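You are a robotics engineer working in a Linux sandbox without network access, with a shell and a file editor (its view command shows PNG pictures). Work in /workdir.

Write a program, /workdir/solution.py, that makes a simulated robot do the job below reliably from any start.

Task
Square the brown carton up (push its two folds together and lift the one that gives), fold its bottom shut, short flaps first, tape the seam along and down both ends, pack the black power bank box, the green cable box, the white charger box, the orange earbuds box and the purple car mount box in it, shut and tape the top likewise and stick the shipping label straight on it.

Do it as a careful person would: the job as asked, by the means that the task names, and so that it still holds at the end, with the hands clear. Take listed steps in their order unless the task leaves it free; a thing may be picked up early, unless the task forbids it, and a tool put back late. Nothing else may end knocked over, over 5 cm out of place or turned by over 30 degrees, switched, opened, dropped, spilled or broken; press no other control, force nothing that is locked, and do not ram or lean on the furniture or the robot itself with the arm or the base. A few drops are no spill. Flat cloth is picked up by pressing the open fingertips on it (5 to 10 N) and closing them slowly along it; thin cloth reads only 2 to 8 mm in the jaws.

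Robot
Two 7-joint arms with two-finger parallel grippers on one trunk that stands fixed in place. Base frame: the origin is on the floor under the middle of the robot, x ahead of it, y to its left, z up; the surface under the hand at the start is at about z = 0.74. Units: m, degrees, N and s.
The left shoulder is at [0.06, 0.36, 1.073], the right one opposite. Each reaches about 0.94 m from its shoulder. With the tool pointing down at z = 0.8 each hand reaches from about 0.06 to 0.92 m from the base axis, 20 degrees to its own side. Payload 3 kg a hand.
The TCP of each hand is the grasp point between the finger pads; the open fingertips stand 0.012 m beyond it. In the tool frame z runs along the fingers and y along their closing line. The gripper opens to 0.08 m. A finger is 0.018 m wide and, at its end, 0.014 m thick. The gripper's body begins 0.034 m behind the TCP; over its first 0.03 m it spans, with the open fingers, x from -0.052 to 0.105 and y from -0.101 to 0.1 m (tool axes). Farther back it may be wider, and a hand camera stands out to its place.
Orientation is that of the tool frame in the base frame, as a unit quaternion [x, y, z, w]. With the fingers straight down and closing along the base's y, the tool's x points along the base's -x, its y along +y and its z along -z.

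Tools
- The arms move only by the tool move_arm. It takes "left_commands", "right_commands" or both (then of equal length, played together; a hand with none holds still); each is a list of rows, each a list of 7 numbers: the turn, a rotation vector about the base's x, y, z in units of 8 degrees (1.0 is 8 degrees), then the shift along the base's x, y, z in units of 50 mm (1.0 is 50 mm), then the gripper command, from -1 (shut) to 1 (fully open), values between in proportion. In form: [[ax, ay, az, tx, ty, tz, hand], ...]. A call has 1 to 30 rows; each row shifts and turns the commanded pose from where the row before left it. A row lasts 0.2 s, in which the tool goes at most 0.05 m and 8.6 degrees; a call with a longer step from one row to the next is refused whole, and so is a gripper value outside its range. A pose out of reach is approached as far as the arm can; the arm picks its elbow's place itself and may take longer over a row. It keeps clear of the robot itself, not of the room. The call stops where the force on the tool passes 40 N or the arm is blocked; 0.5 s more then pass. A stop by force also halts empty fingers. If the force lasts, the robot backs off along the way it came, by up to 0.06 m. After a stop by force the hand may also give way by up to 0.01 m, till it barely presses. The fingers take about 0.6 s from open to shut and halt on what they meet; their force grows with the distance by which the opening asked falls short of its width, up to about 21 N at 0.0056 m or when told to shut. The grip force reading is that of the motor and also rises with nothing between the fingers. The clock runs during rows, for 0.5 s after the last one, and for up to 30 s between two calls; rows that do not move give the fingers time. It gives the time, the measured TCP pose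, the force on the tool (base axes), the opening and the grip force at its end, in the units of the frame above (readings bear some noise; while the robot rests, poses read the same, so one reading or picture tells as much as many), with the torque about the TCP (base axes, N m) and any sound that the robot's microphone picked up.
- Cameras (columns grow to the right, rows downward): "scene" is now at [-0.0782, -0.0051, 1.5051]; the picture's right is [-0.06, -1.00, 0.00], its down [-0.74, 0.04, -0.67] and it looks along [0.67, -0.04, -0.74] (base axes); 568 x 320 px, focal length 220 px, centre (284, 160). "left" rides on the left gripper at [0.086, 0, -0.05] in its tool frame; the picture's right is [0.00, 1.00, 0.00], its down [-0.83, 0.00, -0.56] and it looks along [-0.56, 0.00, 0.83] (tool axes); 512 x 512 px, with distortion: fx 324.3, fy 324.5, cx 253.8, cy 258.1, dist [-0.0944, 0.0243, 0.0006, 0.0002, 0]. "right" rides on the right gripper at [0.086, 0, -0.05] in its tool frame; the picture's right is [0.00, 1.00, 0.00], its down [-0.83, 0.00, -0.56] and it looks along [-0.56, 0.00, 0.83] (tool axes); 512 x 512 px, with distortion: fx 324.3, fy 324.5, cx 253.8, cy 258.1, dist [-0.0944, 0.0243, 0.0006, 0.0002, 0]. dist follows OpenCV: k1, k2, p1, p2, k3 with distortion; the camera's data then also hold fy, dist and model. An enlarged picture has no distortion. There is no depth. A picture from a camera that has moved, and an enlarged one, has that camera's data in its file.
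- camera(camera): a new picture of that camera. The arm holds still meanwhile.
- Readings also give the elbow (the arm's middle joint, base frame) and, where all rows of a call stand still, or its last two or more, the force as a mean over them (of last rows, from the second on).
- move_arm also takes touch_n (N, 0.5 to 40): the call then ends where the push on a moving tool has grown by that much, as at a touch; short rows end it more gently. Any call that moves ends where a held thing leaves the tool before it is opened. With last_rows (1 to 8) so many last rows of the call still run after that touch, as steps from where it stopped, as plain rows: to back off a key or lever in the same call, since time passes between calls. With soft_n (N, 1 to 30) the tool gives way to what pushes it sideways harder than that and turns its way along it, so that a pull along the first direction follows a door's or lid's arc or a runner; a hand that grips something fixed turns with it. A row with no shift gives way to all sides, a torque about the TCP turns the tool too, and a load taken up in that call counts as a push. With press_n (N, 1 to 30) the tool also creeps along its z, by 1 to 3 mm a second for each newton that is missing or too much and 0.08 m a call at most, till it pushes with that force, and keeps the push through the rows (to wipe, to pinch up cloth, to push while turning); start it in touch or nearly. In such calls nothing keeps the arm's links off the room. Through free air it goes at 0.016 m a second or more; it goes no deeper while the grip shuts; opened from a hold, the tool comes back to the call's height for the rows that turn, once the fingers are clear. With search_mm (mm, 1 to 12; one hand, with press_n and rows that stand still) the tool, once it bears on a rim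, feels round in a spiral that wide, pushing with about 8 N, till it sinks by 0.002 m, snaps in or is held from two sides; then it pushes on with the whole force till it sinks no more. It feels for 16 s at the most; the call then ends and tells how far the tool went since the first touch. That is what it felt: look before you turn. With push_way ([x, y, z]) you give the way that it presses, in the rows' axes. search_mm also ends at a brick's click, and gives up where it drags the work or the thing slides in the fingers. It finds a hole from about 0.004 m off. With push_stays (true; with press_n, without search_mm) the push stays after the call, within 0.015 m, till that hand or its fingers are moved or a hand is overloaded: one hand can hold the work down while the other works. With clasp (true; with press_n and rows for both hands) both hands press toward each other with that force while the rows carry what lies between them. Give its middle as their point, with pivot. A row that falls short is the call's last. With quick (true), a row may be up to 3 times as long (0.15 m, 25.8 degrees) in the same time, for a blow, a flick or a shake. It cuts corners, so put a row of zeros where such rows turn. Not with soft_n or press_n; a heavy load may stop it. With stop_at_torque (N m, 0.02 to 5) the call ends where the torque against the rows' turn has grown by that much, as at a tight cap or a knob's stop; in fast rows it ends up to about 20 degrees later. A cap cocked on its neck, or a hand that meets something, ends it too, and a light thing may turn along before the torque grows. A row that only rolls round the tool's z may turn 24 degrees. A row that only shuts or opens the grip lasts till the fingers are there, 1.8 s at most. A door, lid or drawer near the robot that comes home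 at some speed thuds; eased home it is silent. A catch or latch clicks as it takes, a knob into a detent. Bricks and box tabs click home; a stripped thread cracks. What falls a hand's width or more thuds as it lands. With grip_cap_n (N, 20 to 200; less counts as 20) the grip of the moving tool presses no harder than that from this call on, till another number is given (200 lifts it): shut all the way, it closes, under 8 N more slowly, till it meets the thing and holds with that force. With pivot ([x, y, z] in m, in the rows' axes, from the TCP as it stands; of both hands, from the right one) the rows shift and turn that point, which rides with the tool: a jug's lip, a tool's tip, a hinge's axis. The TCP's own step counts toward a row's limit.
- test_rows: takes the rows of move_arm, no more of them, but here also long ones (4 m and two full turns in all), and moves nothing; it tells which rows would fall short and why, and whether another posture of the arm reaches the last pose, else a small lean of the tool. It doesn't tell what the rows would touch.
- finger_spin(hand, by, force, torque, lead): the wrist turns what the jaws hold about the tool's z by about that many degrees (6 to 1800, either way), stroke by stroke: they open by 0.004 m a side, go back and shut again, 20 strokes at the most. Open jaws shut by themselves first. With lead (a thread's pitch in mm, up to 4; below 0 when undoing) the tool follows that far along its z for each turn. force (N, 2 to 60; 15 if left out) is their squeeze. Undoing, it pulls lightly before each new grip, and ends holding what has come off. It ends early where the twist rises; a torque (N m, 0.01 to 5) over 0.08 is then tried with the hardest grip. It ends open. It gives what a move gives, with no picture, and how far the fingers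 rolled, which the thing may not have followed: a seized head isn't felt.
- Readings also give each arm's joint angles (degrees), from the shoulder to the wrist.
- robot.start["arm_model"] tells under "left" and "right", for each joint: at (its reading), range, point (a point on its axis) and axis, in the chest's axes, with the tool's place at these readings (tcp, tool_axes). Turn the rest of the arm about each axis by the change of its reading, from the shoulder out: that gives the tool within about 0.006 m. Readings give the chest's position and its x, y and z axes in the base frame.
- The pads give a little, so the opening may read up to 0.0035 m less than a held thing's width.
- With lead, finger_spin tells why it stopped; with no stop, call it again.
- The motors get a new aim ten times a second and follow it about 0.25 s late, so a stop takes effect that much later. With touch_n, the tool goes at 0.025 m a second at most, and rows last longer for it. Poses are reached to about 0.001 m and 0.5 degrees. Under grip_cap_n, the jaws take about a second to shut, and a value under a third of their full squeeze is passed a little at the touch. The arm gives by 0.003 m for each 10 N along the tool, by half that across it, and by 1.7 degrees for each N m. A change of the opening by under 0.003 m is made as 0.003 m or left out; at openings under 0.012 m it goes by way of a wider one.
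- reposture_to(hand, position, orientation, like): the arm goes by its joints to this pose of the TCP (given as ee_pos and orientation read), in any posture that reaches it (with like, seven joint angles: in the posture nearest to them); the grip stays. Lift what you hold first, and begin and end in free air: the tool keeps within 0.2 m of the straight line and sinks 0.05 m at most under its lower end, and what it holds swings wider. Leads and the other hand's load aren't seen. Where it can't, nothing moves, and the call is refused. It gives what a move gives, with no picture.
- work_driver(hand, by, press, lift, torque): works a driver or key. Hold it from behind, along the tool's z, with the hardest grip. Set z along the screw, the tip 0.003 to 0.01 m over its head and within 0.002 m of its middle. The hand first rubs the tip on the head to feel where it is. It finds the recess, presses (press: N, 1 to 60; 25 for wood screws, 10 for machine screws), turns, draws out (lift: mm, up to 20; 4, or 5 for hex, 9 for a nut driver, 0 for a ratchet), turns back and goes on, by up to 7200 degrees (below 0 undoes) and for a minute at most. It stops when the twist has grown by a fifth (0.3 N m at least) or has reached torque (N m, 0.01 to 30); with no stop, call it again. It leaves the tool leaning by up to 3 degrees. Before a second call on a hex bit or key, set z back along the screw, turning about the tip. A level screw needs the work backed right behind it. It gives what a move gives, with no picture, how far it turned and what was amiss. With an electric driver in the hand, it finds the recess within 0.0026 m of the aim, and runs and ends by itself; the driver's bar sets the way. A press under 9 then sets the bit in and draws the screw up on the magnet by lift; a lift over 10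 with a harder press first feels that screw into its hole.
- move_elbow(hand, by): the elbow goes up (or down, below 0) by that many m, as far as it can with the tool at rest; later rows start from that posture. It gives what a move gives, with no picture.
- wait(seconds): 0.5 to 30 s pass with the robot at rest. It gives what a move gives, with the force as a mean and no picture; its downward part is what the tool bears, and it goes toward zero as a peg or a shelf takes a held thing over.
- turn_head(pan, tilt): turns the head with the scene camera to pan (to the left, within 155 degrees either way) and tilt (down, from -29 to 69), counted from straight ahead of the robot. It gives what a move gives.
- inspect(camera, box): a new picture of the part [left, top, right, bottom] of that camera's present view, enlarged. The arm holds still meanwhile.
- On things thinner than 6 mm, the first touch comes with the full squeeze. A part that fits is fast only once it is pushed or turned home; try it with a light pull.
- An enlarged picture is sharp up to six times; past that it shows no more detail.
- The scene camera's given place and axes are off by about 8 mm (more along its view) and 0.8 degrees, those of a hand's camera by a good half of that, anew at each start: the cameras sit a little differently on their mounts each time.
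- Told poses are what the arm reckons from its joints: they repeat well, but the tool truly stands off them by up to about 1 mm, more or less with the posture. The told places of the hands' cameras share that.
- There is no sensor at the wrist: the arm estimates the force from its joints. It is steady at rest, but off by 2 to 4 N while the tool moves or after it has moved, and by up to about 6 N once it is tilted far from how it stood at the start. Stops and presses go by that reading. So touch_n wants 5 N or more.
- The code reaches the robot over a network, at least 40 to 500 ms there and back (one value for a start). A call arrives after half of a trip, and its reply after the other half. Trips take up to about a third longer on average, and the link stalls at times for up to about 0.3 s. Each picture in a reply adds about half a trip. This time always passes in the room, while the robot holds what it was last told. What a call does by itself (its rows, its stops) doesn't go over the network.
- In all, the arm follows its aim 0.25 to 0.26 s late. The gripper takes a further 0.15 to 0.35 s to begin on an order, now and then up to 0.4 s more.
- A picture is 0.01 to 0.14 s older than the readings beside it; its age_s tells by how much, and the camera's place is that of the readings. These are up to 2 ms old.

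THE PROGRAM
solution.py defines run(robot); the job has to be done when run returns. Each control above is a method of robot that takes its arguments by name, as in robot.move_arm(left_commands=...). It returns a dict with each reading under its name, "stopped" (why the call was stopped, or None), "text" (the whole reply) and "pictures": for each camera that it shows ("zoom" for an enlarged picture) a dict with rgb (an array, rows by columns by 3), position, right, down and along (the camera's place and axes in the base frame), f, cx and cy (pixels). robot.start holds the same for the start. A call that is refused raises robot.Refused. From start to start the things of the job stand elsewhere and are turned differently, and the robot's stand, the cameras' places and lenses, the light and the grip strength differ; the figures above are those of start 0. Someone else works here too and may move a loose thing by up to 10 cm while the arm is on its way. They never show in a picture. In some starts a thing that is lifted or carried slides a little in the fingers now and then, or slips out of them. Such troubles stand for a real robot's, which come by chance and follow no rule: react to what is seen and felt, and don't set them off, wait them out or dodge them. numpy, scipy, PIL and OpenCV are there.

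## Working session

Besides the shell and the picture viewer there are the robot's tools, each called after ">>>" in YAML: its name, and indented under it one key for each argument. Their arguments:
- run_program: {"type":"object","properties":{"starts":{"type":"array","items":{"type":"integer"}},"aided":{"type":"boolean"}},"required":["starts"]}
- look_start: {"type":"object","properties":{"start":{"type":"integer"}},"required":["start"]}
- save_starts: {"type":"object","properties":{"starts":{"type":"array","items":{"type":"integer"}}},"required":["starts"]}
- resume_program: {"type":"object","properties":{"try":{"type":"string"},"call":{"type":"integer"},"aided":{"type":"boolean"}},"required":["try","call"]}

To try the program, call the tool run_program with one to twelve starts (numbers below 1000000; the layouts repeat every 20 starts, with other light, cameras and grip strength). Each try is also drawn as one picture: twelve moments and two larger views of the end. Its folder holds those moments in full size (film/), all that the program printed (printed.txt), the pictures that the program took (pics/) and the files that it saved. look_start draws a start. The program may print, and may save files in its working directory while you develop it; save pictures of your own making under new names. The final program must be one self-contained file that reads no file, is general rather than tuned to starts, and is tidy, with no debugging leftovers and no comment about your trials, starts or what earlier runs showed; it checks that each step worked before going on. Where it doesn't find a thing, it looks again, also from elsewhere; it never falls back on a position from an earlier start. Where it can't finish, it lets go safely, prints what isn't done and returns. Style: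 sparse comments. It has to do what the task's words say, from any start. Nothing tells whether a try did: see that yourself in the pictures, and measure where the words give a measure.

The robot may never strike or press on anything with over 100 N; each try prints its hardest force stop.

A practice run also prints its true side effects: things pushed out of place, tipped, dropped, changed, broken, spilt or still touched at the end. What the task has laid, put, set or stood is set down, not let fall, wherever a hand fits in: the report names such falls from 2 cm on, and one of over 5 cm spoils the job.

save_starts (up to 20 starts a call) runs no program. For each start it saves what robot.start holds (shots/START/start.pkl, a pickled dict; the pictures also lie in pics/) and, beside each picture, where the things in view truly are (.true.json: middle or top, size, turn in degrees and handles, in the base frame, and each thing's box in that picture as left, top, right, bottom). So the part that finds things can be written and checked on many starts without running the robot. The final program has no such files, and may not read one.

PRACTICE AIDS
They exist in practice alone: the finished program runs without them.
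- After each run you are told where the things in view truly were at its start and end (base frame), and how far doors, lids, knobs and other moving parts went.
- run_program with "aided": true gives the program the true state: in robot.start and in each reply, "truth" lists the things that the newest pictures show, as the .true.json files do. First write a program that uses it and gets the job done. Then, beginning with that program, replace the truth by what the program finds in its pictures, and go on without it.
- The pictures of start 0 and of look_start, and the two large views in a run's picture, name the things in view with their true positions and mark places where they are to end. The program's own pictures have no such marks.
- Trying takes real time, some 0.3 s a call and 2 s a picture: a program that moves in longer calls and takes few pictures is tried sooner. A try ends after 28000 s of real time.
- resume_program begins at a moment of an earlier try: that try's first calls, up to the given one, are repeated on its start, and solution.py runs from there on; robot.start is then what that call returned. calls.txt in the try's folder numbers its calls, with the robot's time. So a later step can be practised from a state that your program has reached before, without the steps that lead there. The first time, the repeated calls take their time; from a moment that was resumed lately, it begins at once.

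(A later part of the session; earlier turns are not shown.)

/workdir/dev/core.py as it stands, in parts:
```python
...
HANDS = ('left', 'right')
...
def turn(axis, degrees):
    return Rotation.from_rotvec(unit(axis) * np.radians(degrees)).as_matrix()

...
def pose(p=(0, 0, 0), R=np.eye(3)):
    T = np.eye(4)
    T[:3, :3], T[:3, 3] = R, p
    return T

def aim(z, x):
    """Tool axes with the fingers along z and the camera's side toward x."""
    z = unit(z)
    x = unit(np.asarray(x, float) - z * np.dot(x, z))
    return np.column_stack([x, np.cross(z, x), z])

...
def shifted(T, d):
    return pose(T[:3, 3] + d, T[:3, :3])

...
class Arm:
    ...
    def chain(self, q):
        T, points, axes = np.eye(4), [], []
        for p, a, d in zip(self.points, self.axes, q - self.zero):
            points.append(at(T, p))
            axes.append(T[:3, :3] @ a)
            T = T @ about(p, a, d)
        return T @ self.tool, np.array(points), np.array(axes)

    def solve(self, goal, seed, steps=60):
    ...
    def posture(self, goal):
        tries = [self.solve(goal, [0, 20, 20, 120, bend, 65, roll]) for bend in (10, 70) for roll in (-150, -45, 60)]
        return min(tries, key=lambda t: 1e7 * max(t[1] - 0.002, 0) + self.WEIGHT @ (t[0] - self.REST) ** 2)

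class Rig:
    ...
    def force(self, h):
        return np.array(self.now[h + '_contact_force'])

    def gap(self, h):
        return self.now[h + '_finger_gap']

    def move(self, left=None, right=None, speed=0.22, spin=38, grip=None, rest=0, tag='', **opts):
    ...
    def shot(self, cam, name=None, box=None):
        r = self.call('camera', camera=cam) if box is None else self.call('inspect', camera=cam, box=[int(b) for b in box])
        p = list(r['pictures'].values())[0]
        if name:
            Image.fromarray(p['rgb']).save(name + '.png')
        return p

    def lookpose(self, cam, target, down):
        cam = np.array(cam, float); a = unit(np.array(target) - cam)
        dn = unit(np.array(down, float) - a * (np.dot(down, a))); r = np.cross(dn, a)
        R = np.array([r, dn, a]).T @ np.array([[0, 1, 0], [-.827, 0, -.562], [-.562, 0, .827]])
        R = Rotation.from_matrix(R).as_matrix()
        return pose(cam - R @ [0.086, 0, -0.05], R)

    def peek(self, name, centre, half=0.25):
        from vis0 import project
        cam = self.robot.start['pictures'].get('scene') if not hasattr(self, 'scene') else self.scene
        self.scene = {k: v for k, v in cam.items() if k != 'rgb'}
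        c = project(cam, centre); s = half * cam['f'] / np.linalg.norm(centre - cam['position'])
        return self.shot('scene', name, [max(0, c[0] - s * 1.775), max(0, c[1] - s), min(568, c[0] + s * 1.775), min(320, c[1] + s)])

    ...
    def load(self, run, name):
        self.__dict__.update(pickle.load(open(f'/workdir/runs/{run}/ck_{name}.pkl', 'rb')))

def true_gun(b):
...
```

```bash
cd /workdir; cat runs/035_start0/solution.py; cat runs/035_start0/printed.txt | head -30; cat runs/038_start0/solution.py; cat runs/038_start0/printed.txt
```

```text
import sys; sys.path.insert(0,'/workdir/dev')
from core import *
def run(robot):
    b=Rig(robot); b.load('034_start0','top'); b.strict=False
    c=np.array([0.54,0,0.92])
    def see(n,c=c,h=0.2): b.peek(n,c,h); b.carton()
    K=pose([0.543,-0.011,0.917])
    g=pose([-0.04,-0.0167,0.007],turn(Y,-21.5)@aim(-Z,-X))
    def gun(x,z,n):
        R=np.column_stack([-Z,X,-Y])@turn(Z,-n)
        return K@pose([x,0,z],R)@pose([-0.1415,0.0505,0])@g
    def press(z,t=25): return K@pose([0.0,0.06,z+0.009*sind(t)],aim(-Z*cosd(t)-Y*sind(t),Y))@pose([0,0,-0.012])
    l=b.cmd['left']
    b.move(shifted(l,[0,0,0.03]),speed=0.05,rest=3); see('a')
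    b.move(shifted(l,[0,0.17,0.06]))
    b.go(press(0.05),grip=dict(left=0.06)); b.shot('left','b'); b.joints()
    b.move(press(-0.004),speed=0.05,rest=3); see('c')
    b.save('side')
    b.move(None,[gun(0.03-0.14*t,0.011,10-60*t) for t in np.linspace(0.1,1,10)],speed=0.04,spin=20,rest=2); see('d'); true_gun(b)
    W=[gun(-0.112-0.0115*sind(a),-0.001+0.012*cosd(a),-50) for a in (30,60,90)]
    b.move(None,W+[gun(-0.1235,-0.03,-50)],speed=0.03,rest=2); see('e'); true_gun(b)
    b.move(None,gun(-0.1235,-0.055,-50),speed=0.03,rest=2); see('f'); true_gun(b); b.joints()
    b.save('down')
    for n in (-42,-35,-28):
        b.move(None,gun(-0.1235,-0.055,n),spin=10,rest=3,tag=str(n)); see(f'g{-n}'); true_gun(b)
    b.move(None,gun(-0.16,-0.055,-35),speed=0.03,rest=2); see('h',np.array([0.43,0,0.89]),0.1)
#79 t136  | l [0.458, -0.009, 0.959] e[0, 2, 1] 0d F[1.0, -2.4, 2.4] g24.0/0 
   carton  [ [0.542, 0.068, 0.866] y180.0 t90] [i [0.542, -0.009, 0.911] y180.0 tNone] Bw=91 Bbf=90 lbf=93 fbf=90 rw=89 rbf=90 rtf=0
#81 t138  | l [0.458, 0.162, 0.989] e[0, 3, 1] 0d F[2.5, -1.0, 2.4] g24.0/0 
#82 t143  | l [0.542, 0.058, 0.982] e[-1, 3, 1] 0d F[1.4, -2.2, 3.6] g60.0/0 
   joints [-18, 9, 47, 129, 27, 36, -83] [-19, 21, 42, 107, 67, 58, 77]
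#84 t146  | l [0.543, 0.057, 0.933] e[0, 3, 5] 0d F[-0.3, -0.7, 15.9] g60.0/0 
   carton  [ [0.542, 0.068, 0.866] y180.0 t90] [i [0.542, -0.009, 0.911] y180.0 tNone] Bbf=90 lbf=93 fbf=90 lw=89 ftf=0 rw=89 rbf=90
== checkpoint side call 85
#87 t157  | r [0.316, -0.018, 1.071] e[0, -1, 0] 1d F[-0.2, 0.2, 1.9] g22.0/21 {'heard': 'rip, rip, rip'}
   carton  [ [0.542, 0.068, 0.866] y180.0 t90] [i [0.542, -0.009, 0.911] y180.0 tNone] Bbf=90 lbf=93 fbf=90 lw=89 ftf=1 rw=89 rbf=90
   grasp in gun [-0.0405 -0.0168  0.0071] droop 21.8 twist 1.2 roller [ 0.438 -0.01   0.932] 90 True
#89 t161  | r [0.297, -0.018, 1.036] e[-5, 0, 6] 2d F[-17.8, -2.3, 19.5] g25.0/20 
   carton  [ [0.55, 0.072, 0.866] y-177.0 t90] [i [0.554, -0.004, 0.911] y-177.0 tNone] Bw=91 Bbf=90 lbf=93 fbf=90 lw=89 rw=89 rbf=90
   grasp in gun [-0.0325 -0.0172  0.0072] droop 20.8 twist 10.9 roller [ 0.436 -0.008  0.926] 90 True
#91 t163  | r [0.298, -0.018, 1.012] e[-4, 0, 7] 4d F[-20.6, -3.9, 24.3] g27.8/21 
   carton  [ [0.558, 0.078, 0.866] y-172.0 t90] [i [0.569, 0.002, 0.911] y-172.0 tNone] Bw=91 Bbf=90 lbf=93 fbf=90 lw=89 rw=89 rbf=90
   grasp in gun [-0.0317 -0.0165  0.0067] droop 19.6 twist 18.0 roller [ 0.452 -0.011  0.926] 91 True
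   joints [-18, 17, 47, 130, 22, 28, -82] [-1, -45, 59, 173, 151, 64, -6]
== checkpoint down call 92
#93 t166 -42 | r [0.318, -0.019, 1.028] e[-5, -1, 9] 4d F[-22.8, -4.8, 28.4] g28.5/21 
   carton  [ [0.565, 0.082, 0.866] y-170.0 t90] [i [0.578, 0.007, 0.911] y-170.0 tNone] Bw=91 Bbf=90 lbf=93 fbf=90 ftf=2 rw=89 rbf=92
   grasp in gun [-0.0323 -0.0169  0.0071] droop 20.9 twist 19.7 roller [ 0.463 -0.007  0.927] 91 True
#95 t167 -35 | r [0.327, -0.018, 1.03] e[-16, 0, 0] 8d F[0.9, 1.9, -4.3] g23.5/21 {'stopped': 'stopped in row 3 (right hand): the force on the tool passed its limit at 45 N (the reading'}
   carton  [ [0.571, 0.086, 0.866] y-168.0 t90] [i [0.587, 0.011, 0.911] y-168.0 tNone] Bw=91 Bbf=90 lbf=93 fbf=90 ftf=1 rw=89 rbf=92
   grasp in gun [-0.029 -0.016  0.007] droop 17.8 twist -5.3 roller [ 0.405 -0.02   0.875] 88 True
#97 t170 -28 | r [0.363, -0.019, 1.041] e[-1, -1, 3] 0d F[-1.0, 0.9, -3.5] g22.5/21 
   carton  [ [0.571, 0.086, 0.866] y-168.0 t90] [i [0.587, 0.011, 0.911] y-168.0 tNone] Bw=91 Bbf=90 lbf=93 fbf=90 ftf=1 rw=89 rbf=92
   grasp in gun [-0.0321 -0.0173  0.0071] droop 17.0 twist -1.3 roller [ 0.412 -0.024  0.871] 87 True
#99 t174  | r [0.305, -0.018, 1.034] e[-1, 0, 3] 0d F[0.2, -0.5, -3.9] g22.5/21 {'heard': 'snap'}
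   carton  [ [0.571, 0.086, 0.866] y-168.0 t90] [i [0.587, 0.011, 0.911] y-168.0 tNone] Bw=91 Bbf=90 lbf=93 fbf=90 ftf=1 rw=89 rbf=91
import sys; sys.path.insert(0,'/workdir/dev')
from core import *
def run(robot):
    b=Rig(robot); b.load('034_start0','wall'); b.strict=False
    K=pose([0.543,-0.009,0.917])
    g=pose([-0.04,-0.0167,0.007],turn(Y,-21.5)@aim(-Z,-X))
    def gun(x,z,n):
        R=np.column_stack([-Z,X,-Y])@turn(Z,-n)
        return K@pose([x,0,z],R)@pose([-0.1415,0.0505,0])@g
    for n,x in ((10,0.116),(10,0.105),(25,0.116),(38,0.118),(50,0.119)):
        b.move(None,gun(0.14,-0.065,n),speed=0.08,rest=3,tag='free')
        b.move(None,gun(x,-0.065,n),speed=0.03,rest=3,tag=f'{n} {x}'); print(b.force('left'))
        b.move(None,gun(x,-0.02,n),speed=0.03,rest=2); h=b.now.get('heard'); b.shot('right'); true_gun(b)
        if h: break
        b.move(None,gun(0.14,-0.02,n),speed=0.08)
    b.joints()
#73 t125 free | r [0.749, -0.016, 1.024] e[1, 0, -1] 0d F[-0.5, 0.5, -3.7] g22.0/21 
#74 t127 10 0.116 | r [0.726, -0.017, 1.025] e[2, -1, 0] 1d F[4.2, 1.0, -3.4] g22.0/21 
[ 1.7 -0.5  7.6]
#75 t130  | r [0.726, -0.017, 1.069] e[2, -1, -1] 1d F[4.0, -0.4, -5.0] g22.0/21 
   grasp in gun [-0.0404 -0.0166  0.0074] droop 21.9 twist 1.6 roller [ 0.668 -0.007  0.893] 91 True
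#77 t131  | r [0.749, -0.017, 1.069] e[1, -1, -1] 0d F[0.0, 0.4, -4.3] g22.0/21 
#78 t133 free | r [0.749, -0.016, 1.024] e[1, -1, -1] 0d F[-0.4, 0.5, -3.6] g22.0/21 
#79 t135 10 0.105 | r [0.715, -0.017, 1.024] e[2, -1, -1] 1d F[4.5, -0.3, -4.4] g23.0/21 
[ 0.7 -0.3  8.3]
#80 t138  | r [0.715, -0.017, 1.069] e[2, -1, 0] 1d F[3.7, 0.0, -4.8] g23.2/20 
   grasp in gun [-0.0412 -0.017   0.0072] droop 21.4 twist 4.5 roller [ 0.668 -0.01   0.89 ] 90 True
#82 t140  | r [0.749, -0.016, 1.068] e[1, 0, -2] 0d F[0.3, 0.3, -4.5] g22.0/21 
#83 t142 free | r [0.791, -0.016, 1.001] e[1, -1, -1] 1d F[-0.5, 0.6, -4.6] g22.0/21 
#84 t144 25 0.116 | r [0.769, -0.018, 1.002] e[3, -2, 0] 1d F[5.5, 0.8, -4.3] g22.0/22 
[ 1.3 -1.6  8. ]
#85 t146  | r [0.769, -0.018, 1.046] e[3, -2, -1] 1d F[2.2, 0.0, -4.3] g22.2/21 
   grasp in gun [-0.0421 -0.0166  0.0071] droop 20.8 twist 1.2 roller [ 0.666 -0.012  0.891] 90 True
#87 t148  | r [0.792, -0.016, 1.046] e[1, 0, -1] 0d F[-1.3, 0.3, -4.3] g22.0/21 
#88 t149 free | r [0.811, -0.016, 0.998] e[-10, 0, 24] 5d F[0.6, 1.8, -3.6] g22.0/22 {'right hand out of reach, approached as far as the arm can': 'row 4 (row 4: joint 7 at its end (1 is at the shoulder); short by 0.012 m and 2.0 degrees)'}
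   joints [-17, 21, 61, 127, -26, 45, 61] [5, 78, 28, 25, 45, 83, 117]
Traceback (most recent call last):
  File "solution.py", line 11, in run
    b.move(None,gun(0.14,-0.065,n),speed=0.08,rest=3,tag='free')
    ~~~~~~^^^^^^^^^^^^^^^^^^^^^^^^^^^^^^^^^^^^^^^^^^^^^^^^^^^^^^
  File "/workdir/dev/core.py", line 173, in move
    raise Stuck(r[short[0]])
core.Stuck: row 4 (row 4: joint 7 at its end (1 is at the shoulder); short by 0.012 m and 2.0 degrees)
```

View /workdir/runs/041_start0/pics/140_right.png

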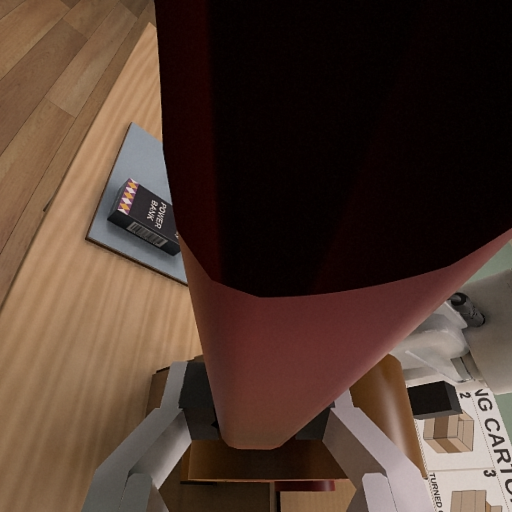

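```bash
cd /workdir
cat > solution.py <<'E'
import sys; sys.path.insert(0,'/workdir/dev')
from core import *
def run(robot):
    b=Rig(robot); b.load('035_start0','side'); b.strict=False; b.verbose=False
    K=pose([0.542,-0.009,0.917])
    g=pose([-0.04,-0.0167,0.007],turn(Y,-21.5)@aim(-Z,-X))
    def gun(x,z,n):
        R=np.column_stack([-Z,X,-Y])@turn(Z,-n)
        return K@pose([x,0,z],R)@pose([-0.1415,0.0505,0])@g
    def go(*W,speed=0.03,say=True):
        b.move(None,[gun(*w) for w in W],speed=speed,spin=30,rest=3); h=b.now.get('heard')
        if say or h: print(W[-1],b.force('right'),h)
        return h
    def snap():
        go((0.03,0.05,-10),(0.03,0.2,-10),speed=0.15)
    snap()
    for n in (-68,-55,-45,-35,-25,-10):
        go((0.015,0.03,n),speed=0.2,say=False)
        if go((0.015,0.007,n),(0.003,0.007,n)): break
        go((0.003,0.03,n),speed=0.1,say=False)
    snap()
    go((-0.03,0.03,-10),speed=0.2)
    for z in (0.016,0.014,0.013,0.012,0.011,0.010,0.008):
        if go((-0.03,z,-10),(-0.04,z,-10)): break
        go((-0.04,0.02,-10),(-0.03,0.02,-10),say=False)
    snap()
    go((-0.15,0.04,-48),(-0.15,-0.02,-48),speed=0.1)
    for n,x in ((-52,-0.118),(-52,-0.112),(-58,-0.118),(-58,-0.112)):
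        if go((x,-0.02,n),(x,-0.04,n)): break
        go((-0.135,-0.04,n),(-0.135,-0.02,n),say=False)
E
```

```text
(no output)
```

>>> resume_program:
  try: "035_start0"
  call: 85
  aided: true

```text
start 0: the program ran to its end; ended at 198 s after 18 calls; force stops 0; side effects: order carton front bottom is still touched; tape gun is still touched; picture: runs/042_start0/film.png
truly, at the start (base frame, m): brown carton middle [0.542, 0.046, 0.742], turned -91.0 degrees; black power bank box middle [0.491, 0.25, 0.762], turned -92.0 degrees; brown carton inside top [0.497, 0.046, 0.818], turned -91.0 degrees; green cable box middle [0.576, 0.361, 0.76], turned -92.0 degrees; white charger box middle [0.609, 0.251, 0.765], turned -90.0 degrees; orange earbuds box middle [0.691, 0.361, 0.763], turned -90.0 degrees; purple car mount box middle [0.706, 0.251, 0.765], turned -88.0 degrees; shipping label middle [0.578, -0.502, 0.815], turned -92.0 degrees; picking mat middle [0.591, 0.306, 0.744], turned -90.0 degrees; brown carton back wall middle [0.538, -0.104, 0.751], turned to 178.0 degrees (shut 90.0, open 0.0); brown carton back bottom flap middle [0.45, -0.103, 0.751], turned to 0.0 degrees (shut 90.0, open 0.0); brown carton back top flap middle [0.627, -0.106, 0.751], turned to 0.0 degrees (shut 90.0, open 0.0); brown carton left bottom flap middle [0.457, 0.082, 0.748], turned to 0.0 degrees (shut 90.0, open 0.0); brown carton front bottom flap middle [0.453, 0.047, 0.742], turned to 0.0 degrees (shut 90.0, open 0.0); brown carton left wall middle [0.542, 0.081, 0.748], turned to 2.0 degrees (shut 90.0, open 0.0); brown carton front top flap middle [0.63, 0.044, 0.742], turned to 0.0 degrees (shut 90.0, open 0.0)
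truly, at the end (base frame, m): brown carton middle [0.543, 0.068, 0.866], turned 180.0 degrees; black power bank box middle [0.491, 0.25, 0.762], turned -92.0 degrees; brown carton inside top [0.543, -0.008, 0.911], turned 180.0 degrees; green cable box middle [0.576, 0.361, 0.76], turned -92.0 degrees; white charger box middle [0.609, 0.251, 0.765], turned -90.0 degrees; orange earbuds box middle [0.691, 0.361, 0.763], turned -90.0 degrees; purple car mount box middle [0.706, 0.251, 0.765], turned -88.0 degrees; shipping label middle [0.578, -0.502, 0.815], turned -92.0 degrees; brown carton front bottom flap middle [0.543, 0.03, 0.917], turned to 90.1 degrees (shut 90.0, open 0.0); red tape gun middle [0.315, -0.011, 1.009], turned -1.0 degrees; brown carton right bottom flap middle [0.468, -0.009, 0.913], turned to 89.8 degrees (shut 90.0, open 0.0); brown carton back bottom flap middle [0.54, -0.047, 0.917], turned to 89.9 degrees (shut 90.0, open 0.0); brown carton right wall middle [0.429, -0.008, 0.866], turned to 88.9 degrees (shut 90.0, open 0.0); brown carton front top flap middle [0.543, 0.068, 0.778], turned to 0.8 degrees (shut 90.0, open 0.0); brown carton back wall middle [0.54, -0.085, 0.866], turned to 91.1 degrees (shut 90.0, open 0.0); brown carton left top flap middle [0.653, -0.009, 0.781], turned to 0.0 degrees (shut 90.0, open 0.0)
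truly, parts that move: brown carton back wall turns from 90 (shut) to 0 (open) degrees: 178 at the start, 91.1 to 178 on the way, 91.1 at the end; brown carton back bottom flap turns from 90 (shut) to 0 (open) degrees: 0 at the start, 0 to 90.3 on the way, 89.9 at the end; brown carton back top flap turns from 90 (shut) to 0 (open) degrees: 0 at the start, 0 to 0 on the way, 0 at the end; brown carton left bottom flap turns from 90 (shut) to 0 (open) degrees: 0 at the start, 0 to 92.9 on the way, 92.9 at the end; brown carton front bottom flap turns from 90 (shut) to 0 (open) degrees: 0 at the start, 0 to 90.3 on the way, 90.1 at the end; brown carton left wall turns from 90 (shut) to 0 (open) degrees: 2 at the start, 2 to 88.9 on the way, 88.9 at the end; brown carton front top flap turns from 90 (shut) to 0 (open) degrees: 0 at the start, 0 to 0.8 on the way, 0.8 at the end; brown carton right bottom flap turns from 90 (shut) to 0 (open) degrees: 90.5 at the start, 89.8 to 90.5 on the way, 89.8 at the end
(0.03, 0.2, -10) [ 0.4 -0.2 -3.5] snap
(0.003, 0.007, -68) [0.3 0.  2.2] rip
(0.03, 0.2, -10) [-0.7  0.9 -4. ] rip, snap
(-0.03, 0.03, -10) [ 0.7  0.7 -3.9] None
(-0.04, 0.016, -10) [ 0.8 -0.4 -3.1] None
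(-0.04, 0.014, -10) [0.9 0.2 0.6] rip
(0.03, 0.2, -10) [ 0.4  0.4 -4. ] snap
(-0.15, -0.02, -48) [-0.7  1.6 -4.7] None
(-0.118, -0.04, -52) [-2.3  0.3 -4.6] None
(-0.112, -0.04, -52) [-2.8  1.5 -3.4] None
(-0.118, -0.04, -58) [-0.3  0.6 -2.3] None
(-0.112, -0.04, -58) [-2.3  1.1 -2.3] None
```

```bash
cd /workdir
cat > solution.py <<'E'
import sys; sys.path.insert(0,'/workdir/dev')
from core import *
def run(robot):
    b=Rig(robot); b.load('041_start0','back'); b.strict=False; b.verbose=False
    K=pose([0.487,-0.01,0.917])
    g=pose([-0.04,-0.0167,0.007],turn(Y,-21.5)@aim(-Z,-X))
    def gun(x,z,n):
        R=np.column_stack([-Z,X,-Y])@turn(Z,-n)
        return K@pose([x,0,z],R)@pose([-0.1415,0.0505,0])@g
    def go(*W,speed=0.03,say=True):
        b.move(None,[gun(*w) for w in W],speed=speed,spin=30,rest=3); h=b.now.get('heard')
        if say or h: print(W[-1],b.force('right'),b.now['right_moment'],b.gap('right'),h)
        return h
    go((0.14,-0.05,45),speed=0.1)
    h=None
    for x in (0.118,0.114,0.11,0.106,0.1):
        h=go((x,-0.05,45)) or go((x,-0.035,45))
        b.shot('right'); true_gun(b)
        if h: break
        go((0.135,-0.035,45),(0.135,-0.05,45),say=False)
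    go((x,-0.012,45)); go((0.15,0.0,45),(0.15,0.15,10),speed=0.1)
    b.move(shifted(b.cmd['left'],[0,0,0.1]),shifted(b.cmd['right'],[-0.1,-0.25,0]))
    b.go(b.lookpose([0.7,0.05,1.02],[0.6,-0.01,0.88],-Z),over=1.15); b.shot('left','a')
E
```

```text
(no output)
```

>>> resume_program:
  try: "041_start0"
  call: 109
  aided: true

```text
start 0: the program crashed; ended at 217 s after 7 calls; force stops 0; side effects: tape gun is still touched; picture: runs/043_start0/film.png
truly, at the start (base frame, m): brown carton middle [0.542, 0.046, 0.742], turned -91.0 degrees; black power bank box middle [0.491, 0.25, 0.762], turned -92.0 degrees; brown carton inside top [0.497, 0.046, 0.818], turned -91.0 degrees; green cable box middle [0.576, 0.361, 0.76], turned -92.0 degrees; white charger box middle [0.609, 0.251, 0.765], turned -90.0 degrees; orange earbuds box middle [0.691, 0.361, 0.763], turned -90.0 degrees; purple car mount box middle [0.706, 0.251, 0.765], turned -88.0 degrees; shipping label middle [0.578, -0.502, 0.815], turned -92.0 degrees; picking mat middle [0.591, 0.306, 0.744], turned -90.0 degrees; brown carton back wall middle [0.538, -0.104, 0.751], turned to 178.0 degrees (shut 90.0, open 0.0); brown carton back bottom flap middle [0.45, -0.103, 0.751], turned to 0.0 degrees (shut 90.0, open 0.0); brown carton back top flap middle [0.627, -0.106, 0.751], turned to 0.0 degrees (shut 90.0, open 0.0); brown carton left bottom flap middle [0.457, 0.082, 0.748], turned to 0.0 degrees (shut 90.0, open 0.0); brown carton front bottom flap middle [0.453, 0.047, 0.742], turned to 0.0 degrees (shut 90.0, open 0.0); brown carton left wall middle [0.542, 0.081, 0.748], turned to 2.0 degrees (shut 90.0, open 0.0); brown carton front top flap middle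 [0.63, 0.044, 0.742], turned to 0.0 degrees (shut 90.0, open 0.0)
truly, at the end (base frame, m): brown carton middle [0.484, 0.068, 0.866], turned -180.0 degrees; black power bank box middle [0.491, 0.25, 0.762], turned -92.0 degrees; brown carton inside top [0.484, -0.009, 0.911], turned -180.0 degrees; green cable box middle [0.576, 0.361, 0.76], turned -92.0 degrees; white charger box middle [0.609, 0.251, 0.765], turned -90.0 degrees; orange earbuds box middle [0.691, 0.361, 0.763], turned -90.0 degrees; purple car mount box middle [0.706, 0.251, 0.765], turned -88.0 degrees; shipping label middle [0.578, -0.502, 0.815], turned -92.0 degrees; red tape gun middle [0.611, -0.262, 1.194], turned -160.0 degrees; brown carton front bottom flap middle [0.484, 0.029, 0.917], turned to 90.2 degrees (shut 90.0, open 0.0); brown carton right bottom flap middle [0.409, -0.01, 0.913], turned to 89.9 degrees (shut 90.0, open 0.0); brown carton back bottom flap middle [0.482, -0.048, 0.917], turned to 89.9 degrees (shut 90.0, open 0.0); brown carton right wall middle [0.371, -0.01, 0.866], turned to 88.9 degrees (shut 90.0, open 0.0); brown carton back wall middle [0.482, -0.086, 0.866], turned to 91.1 degrees (shut 90.0, open 0.0); brown carton front top flap middle [0.484, 0.067, 0.778], turned to 0.3 degrees (shut 90.0, open 0.0); brown carton right top flap middle [0.371, -0.01, 0.782], turned to 0.0 degrees (shut 90.0, open 0.0)
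truly, parts that move: brown carton back wall turns from 90 (shut) to 0 (open) degrees: 178 at the start, 91.1 to 178 on the way, 91.1 at the end; brown carton back bottom flap turns from 90 (shut) to 0 (open) degrees: 0 at the start, 0 to 90.3 on the way, 89.9 at the end; brown carton back top flap turns from 90 (shut) to 0 (open) degrees: 0 at the start, 0 to 0 on the way, 0 at the end; brown carton left bottom flap turns from 90 (shut) to 0 (open) degrees: 0 at the start, 0 to 92.9 on the way, 92.9 at the end; brown carton front bottom flap turns from 90 (shut) to 0 (open) degrees: 0 at the start, 0 to 90.3 on the way, 90.2 at the end; brown carton left wall turns from 90 (shut) to 0 (open) degrees: 2 at the start, 2 to 88.9 on the way, 88.9 at the end; brown carton front top flap turns from 90 (shut) to 0 (open) degrees: 0 at the start, -0.7 to 0.3 on the way, 0.3 at the end; brown carton right bottom flap turns from 90 (shut) to 0 (open) degrees: 90 at the start, 89.9 to 90 on the way, 89.9 at the end
(0.14, -0.05, 45) [ 0.6  0.8 -3.4] [-0.04, 0.1, 0.6] 0.022 None
(0.118, -0.05, 45) [ 5.   1.2 -3.8] [0.02, -0.54, 0.58] 0.022 None
(0.118, -0.035, 45) [ 3.2  0.6 -6. ] [0.16, -0.24, 0.38] 0.0222 rip
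   grasp in gun [-0.0428 -0.0173  0.0075] droop 18.1 twist 1.6 roller [ 0.61  -0.021  0.873] 87 True
(0.118, -0.012, 45) [ 2.6  0.2 -5. ] [0.0, -0.13, 0.55] 0.0222 None
(0.15, 0.15, 10) [-0.3  0.6 -4.8] [0.09, 0.28, 0.39] 0.022 rip, snap
Traceback (most recent call last):
  File "solution.py", line 23, in run
    b.go(b.lookpose([0.7,0.05,1.02],[0.6,-0.01,0.88],-Z),over=1.15); b.shot('left','a')
    ~~~~^^^^^^^^^^^^^^^^^^^^^^^^^^^^^^^^^^^^^^^^^^^^^^^^^^^^^^^^^^^
  File "/workdir/dev/core.py", line 115, in go
    return self.move(*[None if T is None else self.swing(h, T, over) for h, T in zip(HANDS, (left, right))], **opts)
                                              ~~~~~~~~~~^^^^^^^^^^^^
  File "/workdir/dev/core.py", line 108, in swing
    raise Stuck(f'a pose is out of the {h} arm\'s reach')
core.Stuck: a pose is out of the left arm's reach
```

```bash
cd /workdir
cat > tmp/kin.py <<'E'
import sys,pickle; sys.path.insert(0,'/workdir/dev')
from core import *
s=pickle.load(open('/workdir/shots/0/start.pkl','rb'))
chest=pose(s['chest position'],np.array(s['chest axes']).T)
A={h:Arm(s['arm_model'][h],chest) for h in HANDS}
g=pose([-0.04,-0.0167,0.007],turn(Y,-21.5)@aim(-Z,-X))
def gun(K,x,z,n):
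    R=np.column_stack([-Z,X,-Y])@turn(Z,-n)
    return K@pose([x,0,z],R)@pose([-0.1415,0.0505,0])@g
if __name__=='__main__':
    a=A['right']
    print(np.round(a.points,3))
    for top in (0.917,0.848):
      for x,y in ((0.5,0.0),(0.58,0.0),(0.58,0.14),(0.5,0.14)):
        for yaw in (0,-20,-35,-50):
            K=pose([x,y,top],turn(Z,yaw))
            q,m=a.posture(gun(K,0,0.01,0))
            o=f'{top} {x} {y} {yaw:4d}'
            for W in ([(0.1,0.01,25),(0.124,-0.02,52),(0.124,-0.055,52)],[(-0.06,0.01,-30),(-0.11,0.01,-60),(-0.124,-0.012,-80)]):
                qq=q
                for w in W: qq,m=a.solve(gun(K,*w),qq)
                T,P,_=a.chain(qq)
                o+=f' | {m*1000:3.0f} {np.round(qq).astype(int).tolist()} wr{np.round(P[5],2).tolist()}'
            print(o)
E
python tmp/kin.py
```

```text
[[ 0.06  -0.36   1.073]
 [ 0.06  -0.36   1.073]
 [ 0.043 -0.367  1.388]
 [ 0.114 -0.327  1.393]
 [ 0.445 -0.141  1.292]
 [ 0.445 -0.141  1.292]
 [ 0.522 -0.098  1.185]]
0.917 0.5 0.0    0 |  41 [5, 80, 24, 29, 53, 86, 116] wr[0.76, -0.22, 1.02] | 156 [47, -29, 30, 171, 161, 63, -71] wr[0.11, -0.14, 1.12]
0.917 0.5 0.0  -20 |   0 [-7, 48, 18, 84, 74, 67, 107] wr[0.69, -0.29, 1.05] | 249 [47, -9, 36, 171, 161, 71, -86] wr[0.09, -0.13, 1.05]
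0.917 0.5 0.0  -35 |   0 [-10, 34, 15, 105, 91, 60, 96] wr[0.62, -0.33, 1.06] |  53 [-12, -96, 109, 131, 120, 2, 96] wr[0.04, 0.06, 0.92]
0.917 0.5 0.0  -50 |   0 [-11, 22, 12, 123, 109, 57, 86] wr[0.54, -0.36, 1.07] |   9 [-42, -91, 104, 92, 161, -28, 33] wr[0.08, 0.23, 0.95]
0.917 0.58 0.0    0 |  85 [7, 90, 28, 10, 43, 88, 116] wr[0.76, -0.24, 1.01] |  24 [27, -15, 27, 171, 161, 69, -68] wr[0.2, -0.18, 1.08]
0.917 0.58 0.0  -20 |  17 [-4, 67, 20, 52, 64, 70, 116] wr[0.76, -0.29, 1.03] | 177 [33, -2, 36, 161, 161, 67, -87] wr[0.17, -0.1, 1.06]
0.917 0.58 0.0  -35 |   0 [-10, 47, 17, 85, 83, 58, 105] wr[0.69, -0.33, 1.05] | 278 [26, 11, 47, 155, 161, 77, -98] wr[0.15, -0.05, 1.04]
0.917 0.58 0.0  -50 |   0 [-11, 33, 14, 107, 104, 53, 92] wr[0.61, -0.35, 1.06] |  79 [-2, 96, 82, 127, 161, 107, -171] wr[0.22, 0.07, 1.0]
0.917 0.58 0.14    0 | 129 [15, 86, 30, 19, 40, 75, 116] wr[0.73, -0.11, 1.02] |  56 [28, 4, 35, 152, 161, 61, -81] wr[0.21, -0.06, 1.07]
0.917 0.58 0.14  -20 |  57 [10, 82, 27, 27, 56, 62, 116] wr[0.75, -0.16, 1.01] | 192 [22, 24, 51, 140, 161, 71, -107] wr[0.18, 0.02, 1.04]
0.917 0.58 0.14  -35 | 129 [4, 77, 11, 41, -90, -30, -70] wr[0.76, -0.26, 0.96] |  72 [6, 95, 82, 119, 161, 92, -166] wr[0.21, 0.11, 0.99]
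0.917 0.58 0.14  -50 |  72 [-11, 62, 24, 82, -81, -30, -93] wr[0.68, -0.3, 0.92] |  95 [22, 95, 84, 96, 161, 100, -164] wr[0.21, 0.21, 0.99]
0.917 0.5 0.14    0 |  57 [17, 85, 25, 20, 51, 77, 116] wr[0.72, -0.09, 1.01] | 115 [37, -1, 39, 159, 161, 64, -83] wr[0.13, -0.07, 1.06]
0.917 0.5 0.14  -20 |   0 [4, 55, 23, 74, 76, 55, 111] wr[0.69, -0.15, 1.04] |  50 [-4, 96, 78, 140, 161, 88, -171] wr[0.15, 0.02, 0.99]
0.917 0.5 0.14  -35 |   0 [1, 39, 20, 98, 99, 48, 95] wr[0.62, -0.19, 1.06] |  80 [13, 96, 83, 122, 161, 102, -169] wr[0.13, 0.11, 1.0]
0.917 0.5 0.14  -50 |   1 [-51, 96, 74, 106, -121, 0, -106] wr[0.59, -0.29, 0.91] |   0 [63, 45, 26, 94, -118, 80, -128] wr[0.13, 0.24, 1.04]
0.848 0.5 0.0    0 |  37 [4, 82, 23, 34, 53, 83, 116] wr[0.75, -0.22, 0.96] | 105 [30, 1, 36, 171, 161, 86, -82] wr[0.15, -0.16, 1.02]
0.848 0.5 0.0  -20 |   0 [-7, 56, 19, 80, 74, 65, 103] wr[0.69, -0.29, 0.98] |   9 [-27, 96, 58, 159, 151, 85, -167] wr[0.15, -0.12, 0.92]
0.848 0.5 0.0  -35 |   0 [-10, 43, 16, 102, 92, 60, 90] wr[0.63, -0.33, 0.99] |  40 [-9, 96, 67, 144, 157, 105, -168] wr[0.15, -0.03, 0.92]
0.848 0.5 0.0  -50 |   0 [-12, 32, 13, 120, 111, 58, 78] wr[0.55, -0.36, 1.0] |  76 [6, 96, 75, 127, 161, 116, -166] wr[0.15, 0.07, 0.94]
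0.848 0.58 0.0    0 |  89 [7, 94, 28, 12, 42, 86, 116] wr[0.75, -0.24, 0.96] |   0 [17, 7, 30, 170, 157, 81, -82] wr[0.21, -0.2, 1.0]
0.848 0.58 0.0  -20 |  10 [-3, 76, 21, 44, 62, 70, 116] wr[0.76, -0.29, 0.96] |  23 [-25, 72, 67, 155, 161, 80, -144] wr[0.22, -0.11, 0.95]
0.848 0.58 0.0  -35 |   0 [-10, 55, 18, 81, 83, 58, 101] wr[0.69, -0.33, 0.98] |  16 [-16, 96, 69, 140, 161, 93, -163] wr[0.21, -0.02, 0.93]
0.848 0.58 0.0  -50 |   0 [-12, 42, 15, 103, 105, 54, 86] wr[0.62, -0.36, 1.0] |  69 [0, 96, 75, 123, 161, 106, -163] wr[0.22, 0.07, 0.94]
0.848 0.58 0.14    0 | 131 [15, 91, 31, 17, 39, 74, 116] wr[0.72, -0.11, 0.96] |  41 [22, 21, 38, 150, 161, 71, -91] wr[0.22, -0.06, 1.0]
0.848 0.58 0.14  -20 |  51 [8, 79, 25, 40, 61, 58, 116] wr[0.73, -0.15, 0.96] |  67 [-2, 76, 68, 133, 161, 80, -146] wr[0.22, 0.02, 0.95]
0.848 0.58 0.14  -35 |   0 [1, 60, 22, 74, 87, 46, 102] wr[0.69, -0.19, 0.98] |  60 [9, 95, 75, 115, 161, 91, -159] wr[0.21, 0.12, 0.93]
0.848 0.58 0.14  -50 |  77 [-11, 72, 23, 76, -81, -30, -98] wr[0.67, -0.3, 0.85] |   0 [61, 54, 21, 86, -124, 75, -124] wr[0.21, 0.24, 0.98]
0.848 0.5 0.14    0 |  61 [18, 92, 26, 16, 49, 76, 116] wr[0.72, -0.1, 0.95] |  92 [22, 21, 49, 157, 161, 77, -96] wr[0.15, -0.07, 1.0]
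0.848 0.5 0.14  -20 |   0 [4, 63, 23, 70, 75, 55, 107] wr[0.69, -0.15, 0.98] |  20 [-1, 96, 71, 136, 161, 88, -162] wr[0.15, 0.02, 0.93]
0.848 0.5 0.14  -35 |   0 [0, 47, 21, 95, 100, 48, 89] wr[0.63, -0.19, 0.99] |  70 [14, 96, 76, 119, 161, 101, -162] wr[0.14, 0.12, 0.94]
0.848 0.5 0.14  -50 |  47 [-50, 96, 71, 102, -121, -2, -114] wr[0.59, -0.3, 0.88] |   0 [66, 52, 23, 90, -120, 82, -124] wr[0.13, 0.24, 0.98]
```

```bash
cd /workdir; cat > solution.py <<'E'
import sys; sys.path.insert(0,'/workdir/dev')
from core import *
def run(robot):
    b=Rig(robot); b.load('035_start0','side'); b.strict=False; b.verbose=False
    K=pose([0.542,-0.009,0.917])
    g=pose([-0.04,-0.0167,0.007],turn(Y,-21.5)@aim(-Z,-X))
    def gun(x,z,n):
        R=np.column_stack([-Z,X,-Y])@turn(Z,-n)
        return K@pose([x,0,z],R)@pose([-0.1415,0.0505,0])@g
    def go(*W,speed=0.03,say=True):
        b.move(None,[gun(*w) for w in W],speed=speed,spin=30,rest=3); h=b.now.get('heard')
        if say or h: print(np.round(W[-1],4).tolist(),b.now.get('right_mean force'),b.now['right_moment'][1],h)
        return h
    def snap():
        go((0.03,0.05,-10),(0.03,0.2,-10),speed=0.15)
    snap()
    n=-50
    go((0.02,0.03,n),speed=0.2)
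    for z in np.arange(0.017,0.005,-0.001):
        if go((0.02,z,n),(0.01,z,n)): break
        go((0.01,0.022,n),(0.02,0.022,n),say=False)
    z0=z
    go((0.008,z0+0.002,n),(-0.015,z0+0.002,n))
    go((-0.017,z0+0.003,n),(-0.04,z0+0.003,n))
    go((-0.042,z0+0.012,n),(-0.05,z0+0.012,n))
    go((-0.052,z0+0.002,n),(-0.09,z0+0.002,n))
    go((-0.09,0.05,n),(-0.09,0.2,-20),speed=0.1)
    b.move(shifted(b.cmd['left'],[0,0.1,0.1]),shifted(b.cmd['right'],[0,-0.25,0])); b.peek('h',np.array([0.54,0,0.91]),0.11)
E
```

```text
(no output)
```

>>> resume_program:
  try: "035_start0"
  call: 85

```text
start 0: the program ran to its end; ended at 194 s after 22 calls; force stops 0; side effects: tape gun is still touched; picture: runs/044_start0/film.png
truly, at the start (base frame, m): brown carton middle [0.542, 0.046, 0.742], turned -91.0 degrees; black power bank box middle [0.491, 0.25, 0.762], turned -92.0 degrees; brown carton inside top [0.497, 0.046, 0.818], turned -91.0 degrees; green cable box middle [0.576, 0.361, 0.76], turned -92.0 degrees; white charger box middle [0.609, 0.251, 0.765], turned -90.0 degrees; orange earbuds box middle [0.691, 0.361, 0.763], turned -90.0 degrees; purple car mount box middle [0.706, 0.251, 0.765], turned -88.0 degrees; shipping label middle [0.578, -0.502, 0.815], turned -92.0 degrees; picking mat middle [0.591, 0.306, 0.744], turned -90.0 degrees; brown carton back wall middle [0.538, -0.104, 0.751], turned to 178.0 degrees (shut 90.0, open 0.0); brown carton back bottom flap middle [0.45, -0.103, 0.751], turned to 0.0 degrees (shut 90.0, open 0.0); brown carton back top flap middle [0.627, -0.106, 0.751], turned to 0.0 degrees (shut 90.0, open 0.0); brown carton left bottom flap middle [0.457, 0.082, 0.748], turned to 0.0 degrees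 (shut 90.0, open 0.0); brown carton front bottom flap middle [0.453, 0.047, 0.742], turned to 0.0 degrees (shut 90.0, open 0.0); brown carton left wall middle [0.542, 0.081, 0.748], turned to 2.0 degrees (shut 90.0, open 0.0); brown carton front top flap middle [0.63, 0.044, 0.742], turned to 0.0 degrees (shut 90.0, open 0.0)
truly, at the end (base frame, m): brown carton middle [0.542, 0.071, 0.866], turned -180.0 degrees; black power bank box middle [0.491, 0.25, 0.762], turned -92.0 degrees; brown carton inside top [0.543, -0.006, 0.911], turned -180.0 degrees; green cable box middle [0.576, 0.361, 0.76], turned -92.0 degrees; white charger box middle [0.609, 0.251, 0.765], turned -90.0 degrees; orange earbuds box middle [0.691, 0.361, 0.763], turned -90.0 degrees; purple car mount box middle [0.706, 0.251, 0.765], turned -88.0 degrees; shipping label middle [0.578, -0.502, 0.815], turned -92.0 degrees; red tape gun middle [0.452, -0.259, 1.266], turned 1.0 degrees; brown carton front bottom flap middle [0.543, 0.033, 0.917], turned to 90.1 degrees (shut 90.0, open 0.0); brown carton right bottom flap middle [0.468, -0.007, 0.913], turned to 89.8 degrees (shut 90.0, open 0.0); brown carton back bottom flap middle [0.54, -0.045, 0.917], turned to 90.0 degrees (shut 90.0, open 0.0); brown carton right wall middle [0.429, -0.007, 0.866], turned to 88.8 degrees (shut 90.0, open 0.0); brown carton front top flap middle [0.542, 0.07, 0.778], turned to 0.8 degrees (shut 90.0, open 0.0); brown carton back wall middle [0.54, -0.083, 0.866], turned to 91.2 degrees (shut 90.0, open 0.0); brown carton left top flap middle [0.653, -0.006, 0.782], turned to 0.0 degrees (shut 90.0, open 0.0)
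truly, parts that move: brown carton back wall turns from 90 (shut) to 0 (open) degrees: 178 at the start, 91.2 to 178 on the way, 91.2 at the end; brown carton back bottom flap turns from 90 (shut) to 0 (open) degrees: 0 at the start, 0 to 90.3 on the way, 90 at the end; brown carton back top flap turns from 90 (shut) to 0 (open) degrees: 0 at the start, 0 to 0 on the way, 0 at the end; brown carton left bottom flap turns from 90 (shut) to 0 (open) degrees: 0 at the start, 0 to 92.9 on the way, 92.8 at the end; brown carton front bottom flap turns from 90 (shut) to 0 (open) degrees: 0 at the start, 0 to 90.3 on the way, 90.1 at the end; brown carton left wall turns from 90 (shut) to 0 (open) degrees: 2 at the start, 2 to 88.9 on the way, 88.8 at the end; brown carton front top flap turns from 90 (shut) to 0 (open) degrees: 0 at the start, 0 to 0.8 on the way, 0.8 at the end; brown carton right bottom flap turns from 90 (shut) to 0 (open) degrees: 90.5 at the start, 89.8 to 90.5 on the way, 89.8 at the end
[0.03, 0.2, -10.0] [0.26, -0.15, -3.33] 0.28 snap
[0.02, 0.03, -50.0] [-0.42, 0.78, -4.13] 0.28 None
[0.01, 0.017, -50.0] [-0.05, 1.29, -3.91] 0.32 None
[0.01, 0.016, -50.0] [-0.02, 1.1, -3.45] 0.33 None
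[0.01, 0.015, -50.0] [0.61, 0.84, -3.46] 0.21 None
[0.01, 0.014, -50.0] [0.8, 1.03, -0.99] 0.17 None
[0.01, 0.013, -50.0] [1.35, -0.03, -0.71] -0.2 None
[0.01, 0.012, -50.0] [0.53, -0.08, -0.6] -0.1 None
[0.01, 0.011, -50.0] [-0.37, 0.69, -0.24] -0.13 rip
[-0.015, 0.013, -50.0] [0.17, 0.81, -3.56] 0.27 None
[-0.04, 0.014, -50.0] [-0.67, 0.47, -3.73] 0.21 None
[-0.05, 0.023, -50.0] [-0.33, 0.58, -4.32] 0.19 None
[-0.09, 0.013, -50.0] [0.56, 1.26, -0.6] -0.2 snap, rip, rip
[-0.09, 0.2, -20.0] [-0.33, 0.87, -3.42] 0.27 snap
```

View /workdir/runs/044_start0/h.png

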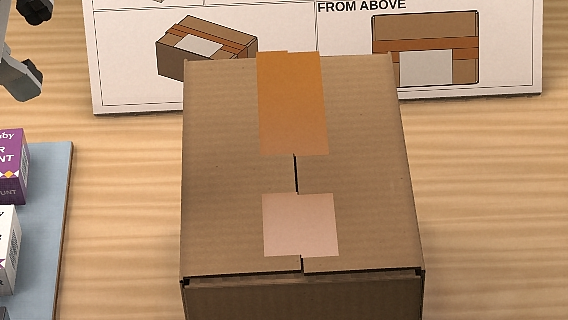

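```bash
cd /workdir
cat tmp/tab.py; python tmp/tab.py
```

```text
import json,pickle,numpy as np
from PIL import Image
for s in range(20):
    T={}
    for c in ['scene','left','right']:
        for t in json.load(open(f'shots/{s}/pics/000_{c}.true.json'))['things']: T[t['name']]=t
    o=f'{s}: '
    for n in ['brown carton','picking mat','red tape gun','shipping label','label feeder','leaflet']:
        if n in T: t=T[n]; o+=f" {n.split()[-1]} {t.get('centre')[:2]} {t.get('yaw')}"
    print(o)
    for n,t in T.items():
        if 'moves' not in t and 'size' not in t: print('    ',t)
    if s in(8,): 
        for n,t in T.items():
            if 'gun' in n or 'feeder' in n or 'leaf' in n: print(t)
ims=[pickle.load(open(f'shots/{s}/start.pkl','rb'))['pictures'] for s in range(20)]
for k in range(2):
    W=Image.new('RGB',(568*3,320*4))
    for i in range(10):
        W.paste(Image.fromarray(ims[k*10+i]['scene']['rgb']),(568*(i%3),320*(i//3)))
    W.save(f'tmp/sheet{k}.png')
0:  carton [0.542, 0.046] -91.0 mat [0.591, 0.306] -90.0 label [0.578, -0.502] -92.0
1:  carton [0.556, 0.015] -108.0 mat [0.527, 0.31] -97.0 gun [0.53, -0.335] 10.0 label [0.554, -0.502] -86.0
2:  carton [0.605, 0.14] -90.0 label [0.624, -0.395] -90.0
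3:  carton [0.609, -0.03] -91.0 mat [0.583, 0.251] -88.0 gun [0.596, -0.371] 13.0 label [0.598, -0.551] -96.0
4:  carton [0.655, 0.14] -90.0 gun [0.68, -0.235] 10.0 label [0.674, -0.395] -90.0
5:  carton [0.476, 0.013] -89.0 mat [0.542, 0.303] -94.0 gun [0.523, -0.318] 6.0 label [0.508, -0.497] -89.0 leaflet [0.84, -0.035] -90.0
6:  carton [0.607, 0.154] -84.0 label [0.693, -0.403] -85.0
7:  carton [0.601, 0.043] -86.0 mat [0.63, 0.306] -95.0 gun [0.639, -0.301] 8.0 label [0.623, -0.502] -92.0
8:  carton [0.516, 0.012] -88.0 mat [0.581, 0.306] -97.0 gun [0.593, -0.332] 11.0 label [0.574, -0.495] -90.0 feeder [0.6, -0.495] -90.0 leaflet [0.89, -0.035] -90.0
{'name': 'red tape gun', 'centre': [0.593, -0.332, 0.769], 'size': [0.307, 0.125, 0.058], 'yaw': 11.0, 'tilt': 0, 'foot_top_z': [0.74, 0.798], 'handles': [[0.504, -0.366, 0.769]], 'box': [10, -11, 214, 299]}
{'name': 'label feeder', 'centre': [0.6, -0.495, 0.777], 'size': [0.12, 0.118, 0.075], 'yaw': -90.0, 'tilt': 0, 'foot_top_z': [0.74, 0.815], 'box': [-15, 67, 46, 225]}
{'name': 'leaflet', 'centre': [0.89, -0.035, 0.873], 'size': [0.42, 0.193, 0.265], 'yaw': -90.0, 'tilt': 0, 'foot_top_z': [0.74, 1.005], 'box': [227, 293, 523, 528]}
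9:  carton [0.553, 0.175] -111.0 gun [0.568, -0.194] 5.0 label [0.557, -0.355] -83.0
10:  carton [0.501, 0.016] -105.0 mat [0.522, 0.304] -85.0 gun [0.531, -0.335] 7.0 label [0.519, -0.503] -92.0
11:  carton [0.605, 0.09] -90.0 mat [0.635, 0.355] -90.0 label [0.624, -0.445] -90.0
12:  carton [0.467, 0.088] -93.0 gun [0.523, -0.262] 8.0 label [0.569, -0.451] -86.0 leaflet [0.84, 0.015] -90.0
13:  mat [0.485, 0.305] -90.0 gun [0.485, -0.319] 8.0 label [0.484, -0.496] -92.0 leaflet [0.79, -0.035] -90.0
     {'name': 'blue polishing cloth', 'centre': [0.758, 0.474, 0.758], 'corners': [[0.686, 0.528, 0.743], [0.757, 0.373, 0.741], [0.85, 0.42, 0.749], [0.812, 0.554, 0.741]], 'top_z': 0.798, 'own_corners': [[0.699, 0.547, 0.749], [0.737, 0.465, 0.741], [0.746, 0.419, 0.744], [0.812, 0.554, 0.741]], 'lies_open': 0.26}
14:  carton [0.538, 0.192] -106.0 mat [0.58, 0.45] -92.0 label [0.562, -0.358] -82.0 leaflet [0.89, 0.115] -90.0
15:  carton [0.595, 0.192] -89.0 gun [0.633, -0.176] 8.0 label [0.624, -0.345] -90.0
16:  carton [0.455, 0.04] -90.0 label [0.474, -0.495] -90.0
17:  carton [0.401, 0.025] -65.0 mat [0.498, 0.307] -92.0 gun [0.499, -0.308] 12.0 label [0.479, -0.507] -83.0 leaflet [0.79, -0.035] -90.0
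18:  carton [0.698, 0.043] -81.0 mat [0.69, 0.308] -88.0 gun [0.691, -0.31] 8.0 label [0.674, -0.495] -90.0
19:  carton [0.484, 0.021] -81.0 mat [0.53, 0.306] -89.0 gun [0.539, -0.305] 11.0 label [0.5, -0.502] -88.0
```

```bash
cd /workdir; python - <<'E'
import json,glob
for s in range(20):
    d={}
    for f in glob.glob(f'shots/{s}/pics/*.true.json'):
        t=json.load(open(f)); t=t['things'] if isinstance(t,dict) and 'things' in t else t
        for o in t: d[o['name']]=o
    if s==0: print(d.keys()); print(d.get('leaflet'))
    l=d.get('leaflet'); 
    print(s, l and (l.get('centre'),l.get('yaw'),l.get('size')))
E
```

```text
dict_keys(['brown carton', 'black power bank box', 'brown carton inside', 'green cable box', 'white charger box', 'orange earbuds box', 'purple car mount box', 'shipping label', 'picking mat', 'brown carton back wall', 'brown carton back bottom flap', 'brown carton back top flap', 'brown carton left bottom flap', 'brown carton front bottom flap', 'brown carton left wall', 'brown carton front top flap'])
None
0 None
1 None
2 None
3 None
4 None
5 ([0.84, -0.035, 0.873], -90.0, [0.42, 0.193, 0.265])
6 None
7 None
8 ([0.89, -0.035, 0.873], -90.0, [0.42, 0.193, 0.265])
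9 None
10 None
11 None
12 ([0.84, 0.015, 0.873], -90.0, [0.42, 0.193, 0.265])
13 ([0.79, -0.035, 0.873], -90.0, [0.42, 0.193, 0.265])
14 ([0.89, 0.115, 0.873], -90.0, [0.42, 0.193, 0.265])
15 None
16 None
17 ([0.79, -0.035, 0.873], -90.0, [0.42, 0.193, 0.265])
18 None
19 None
```

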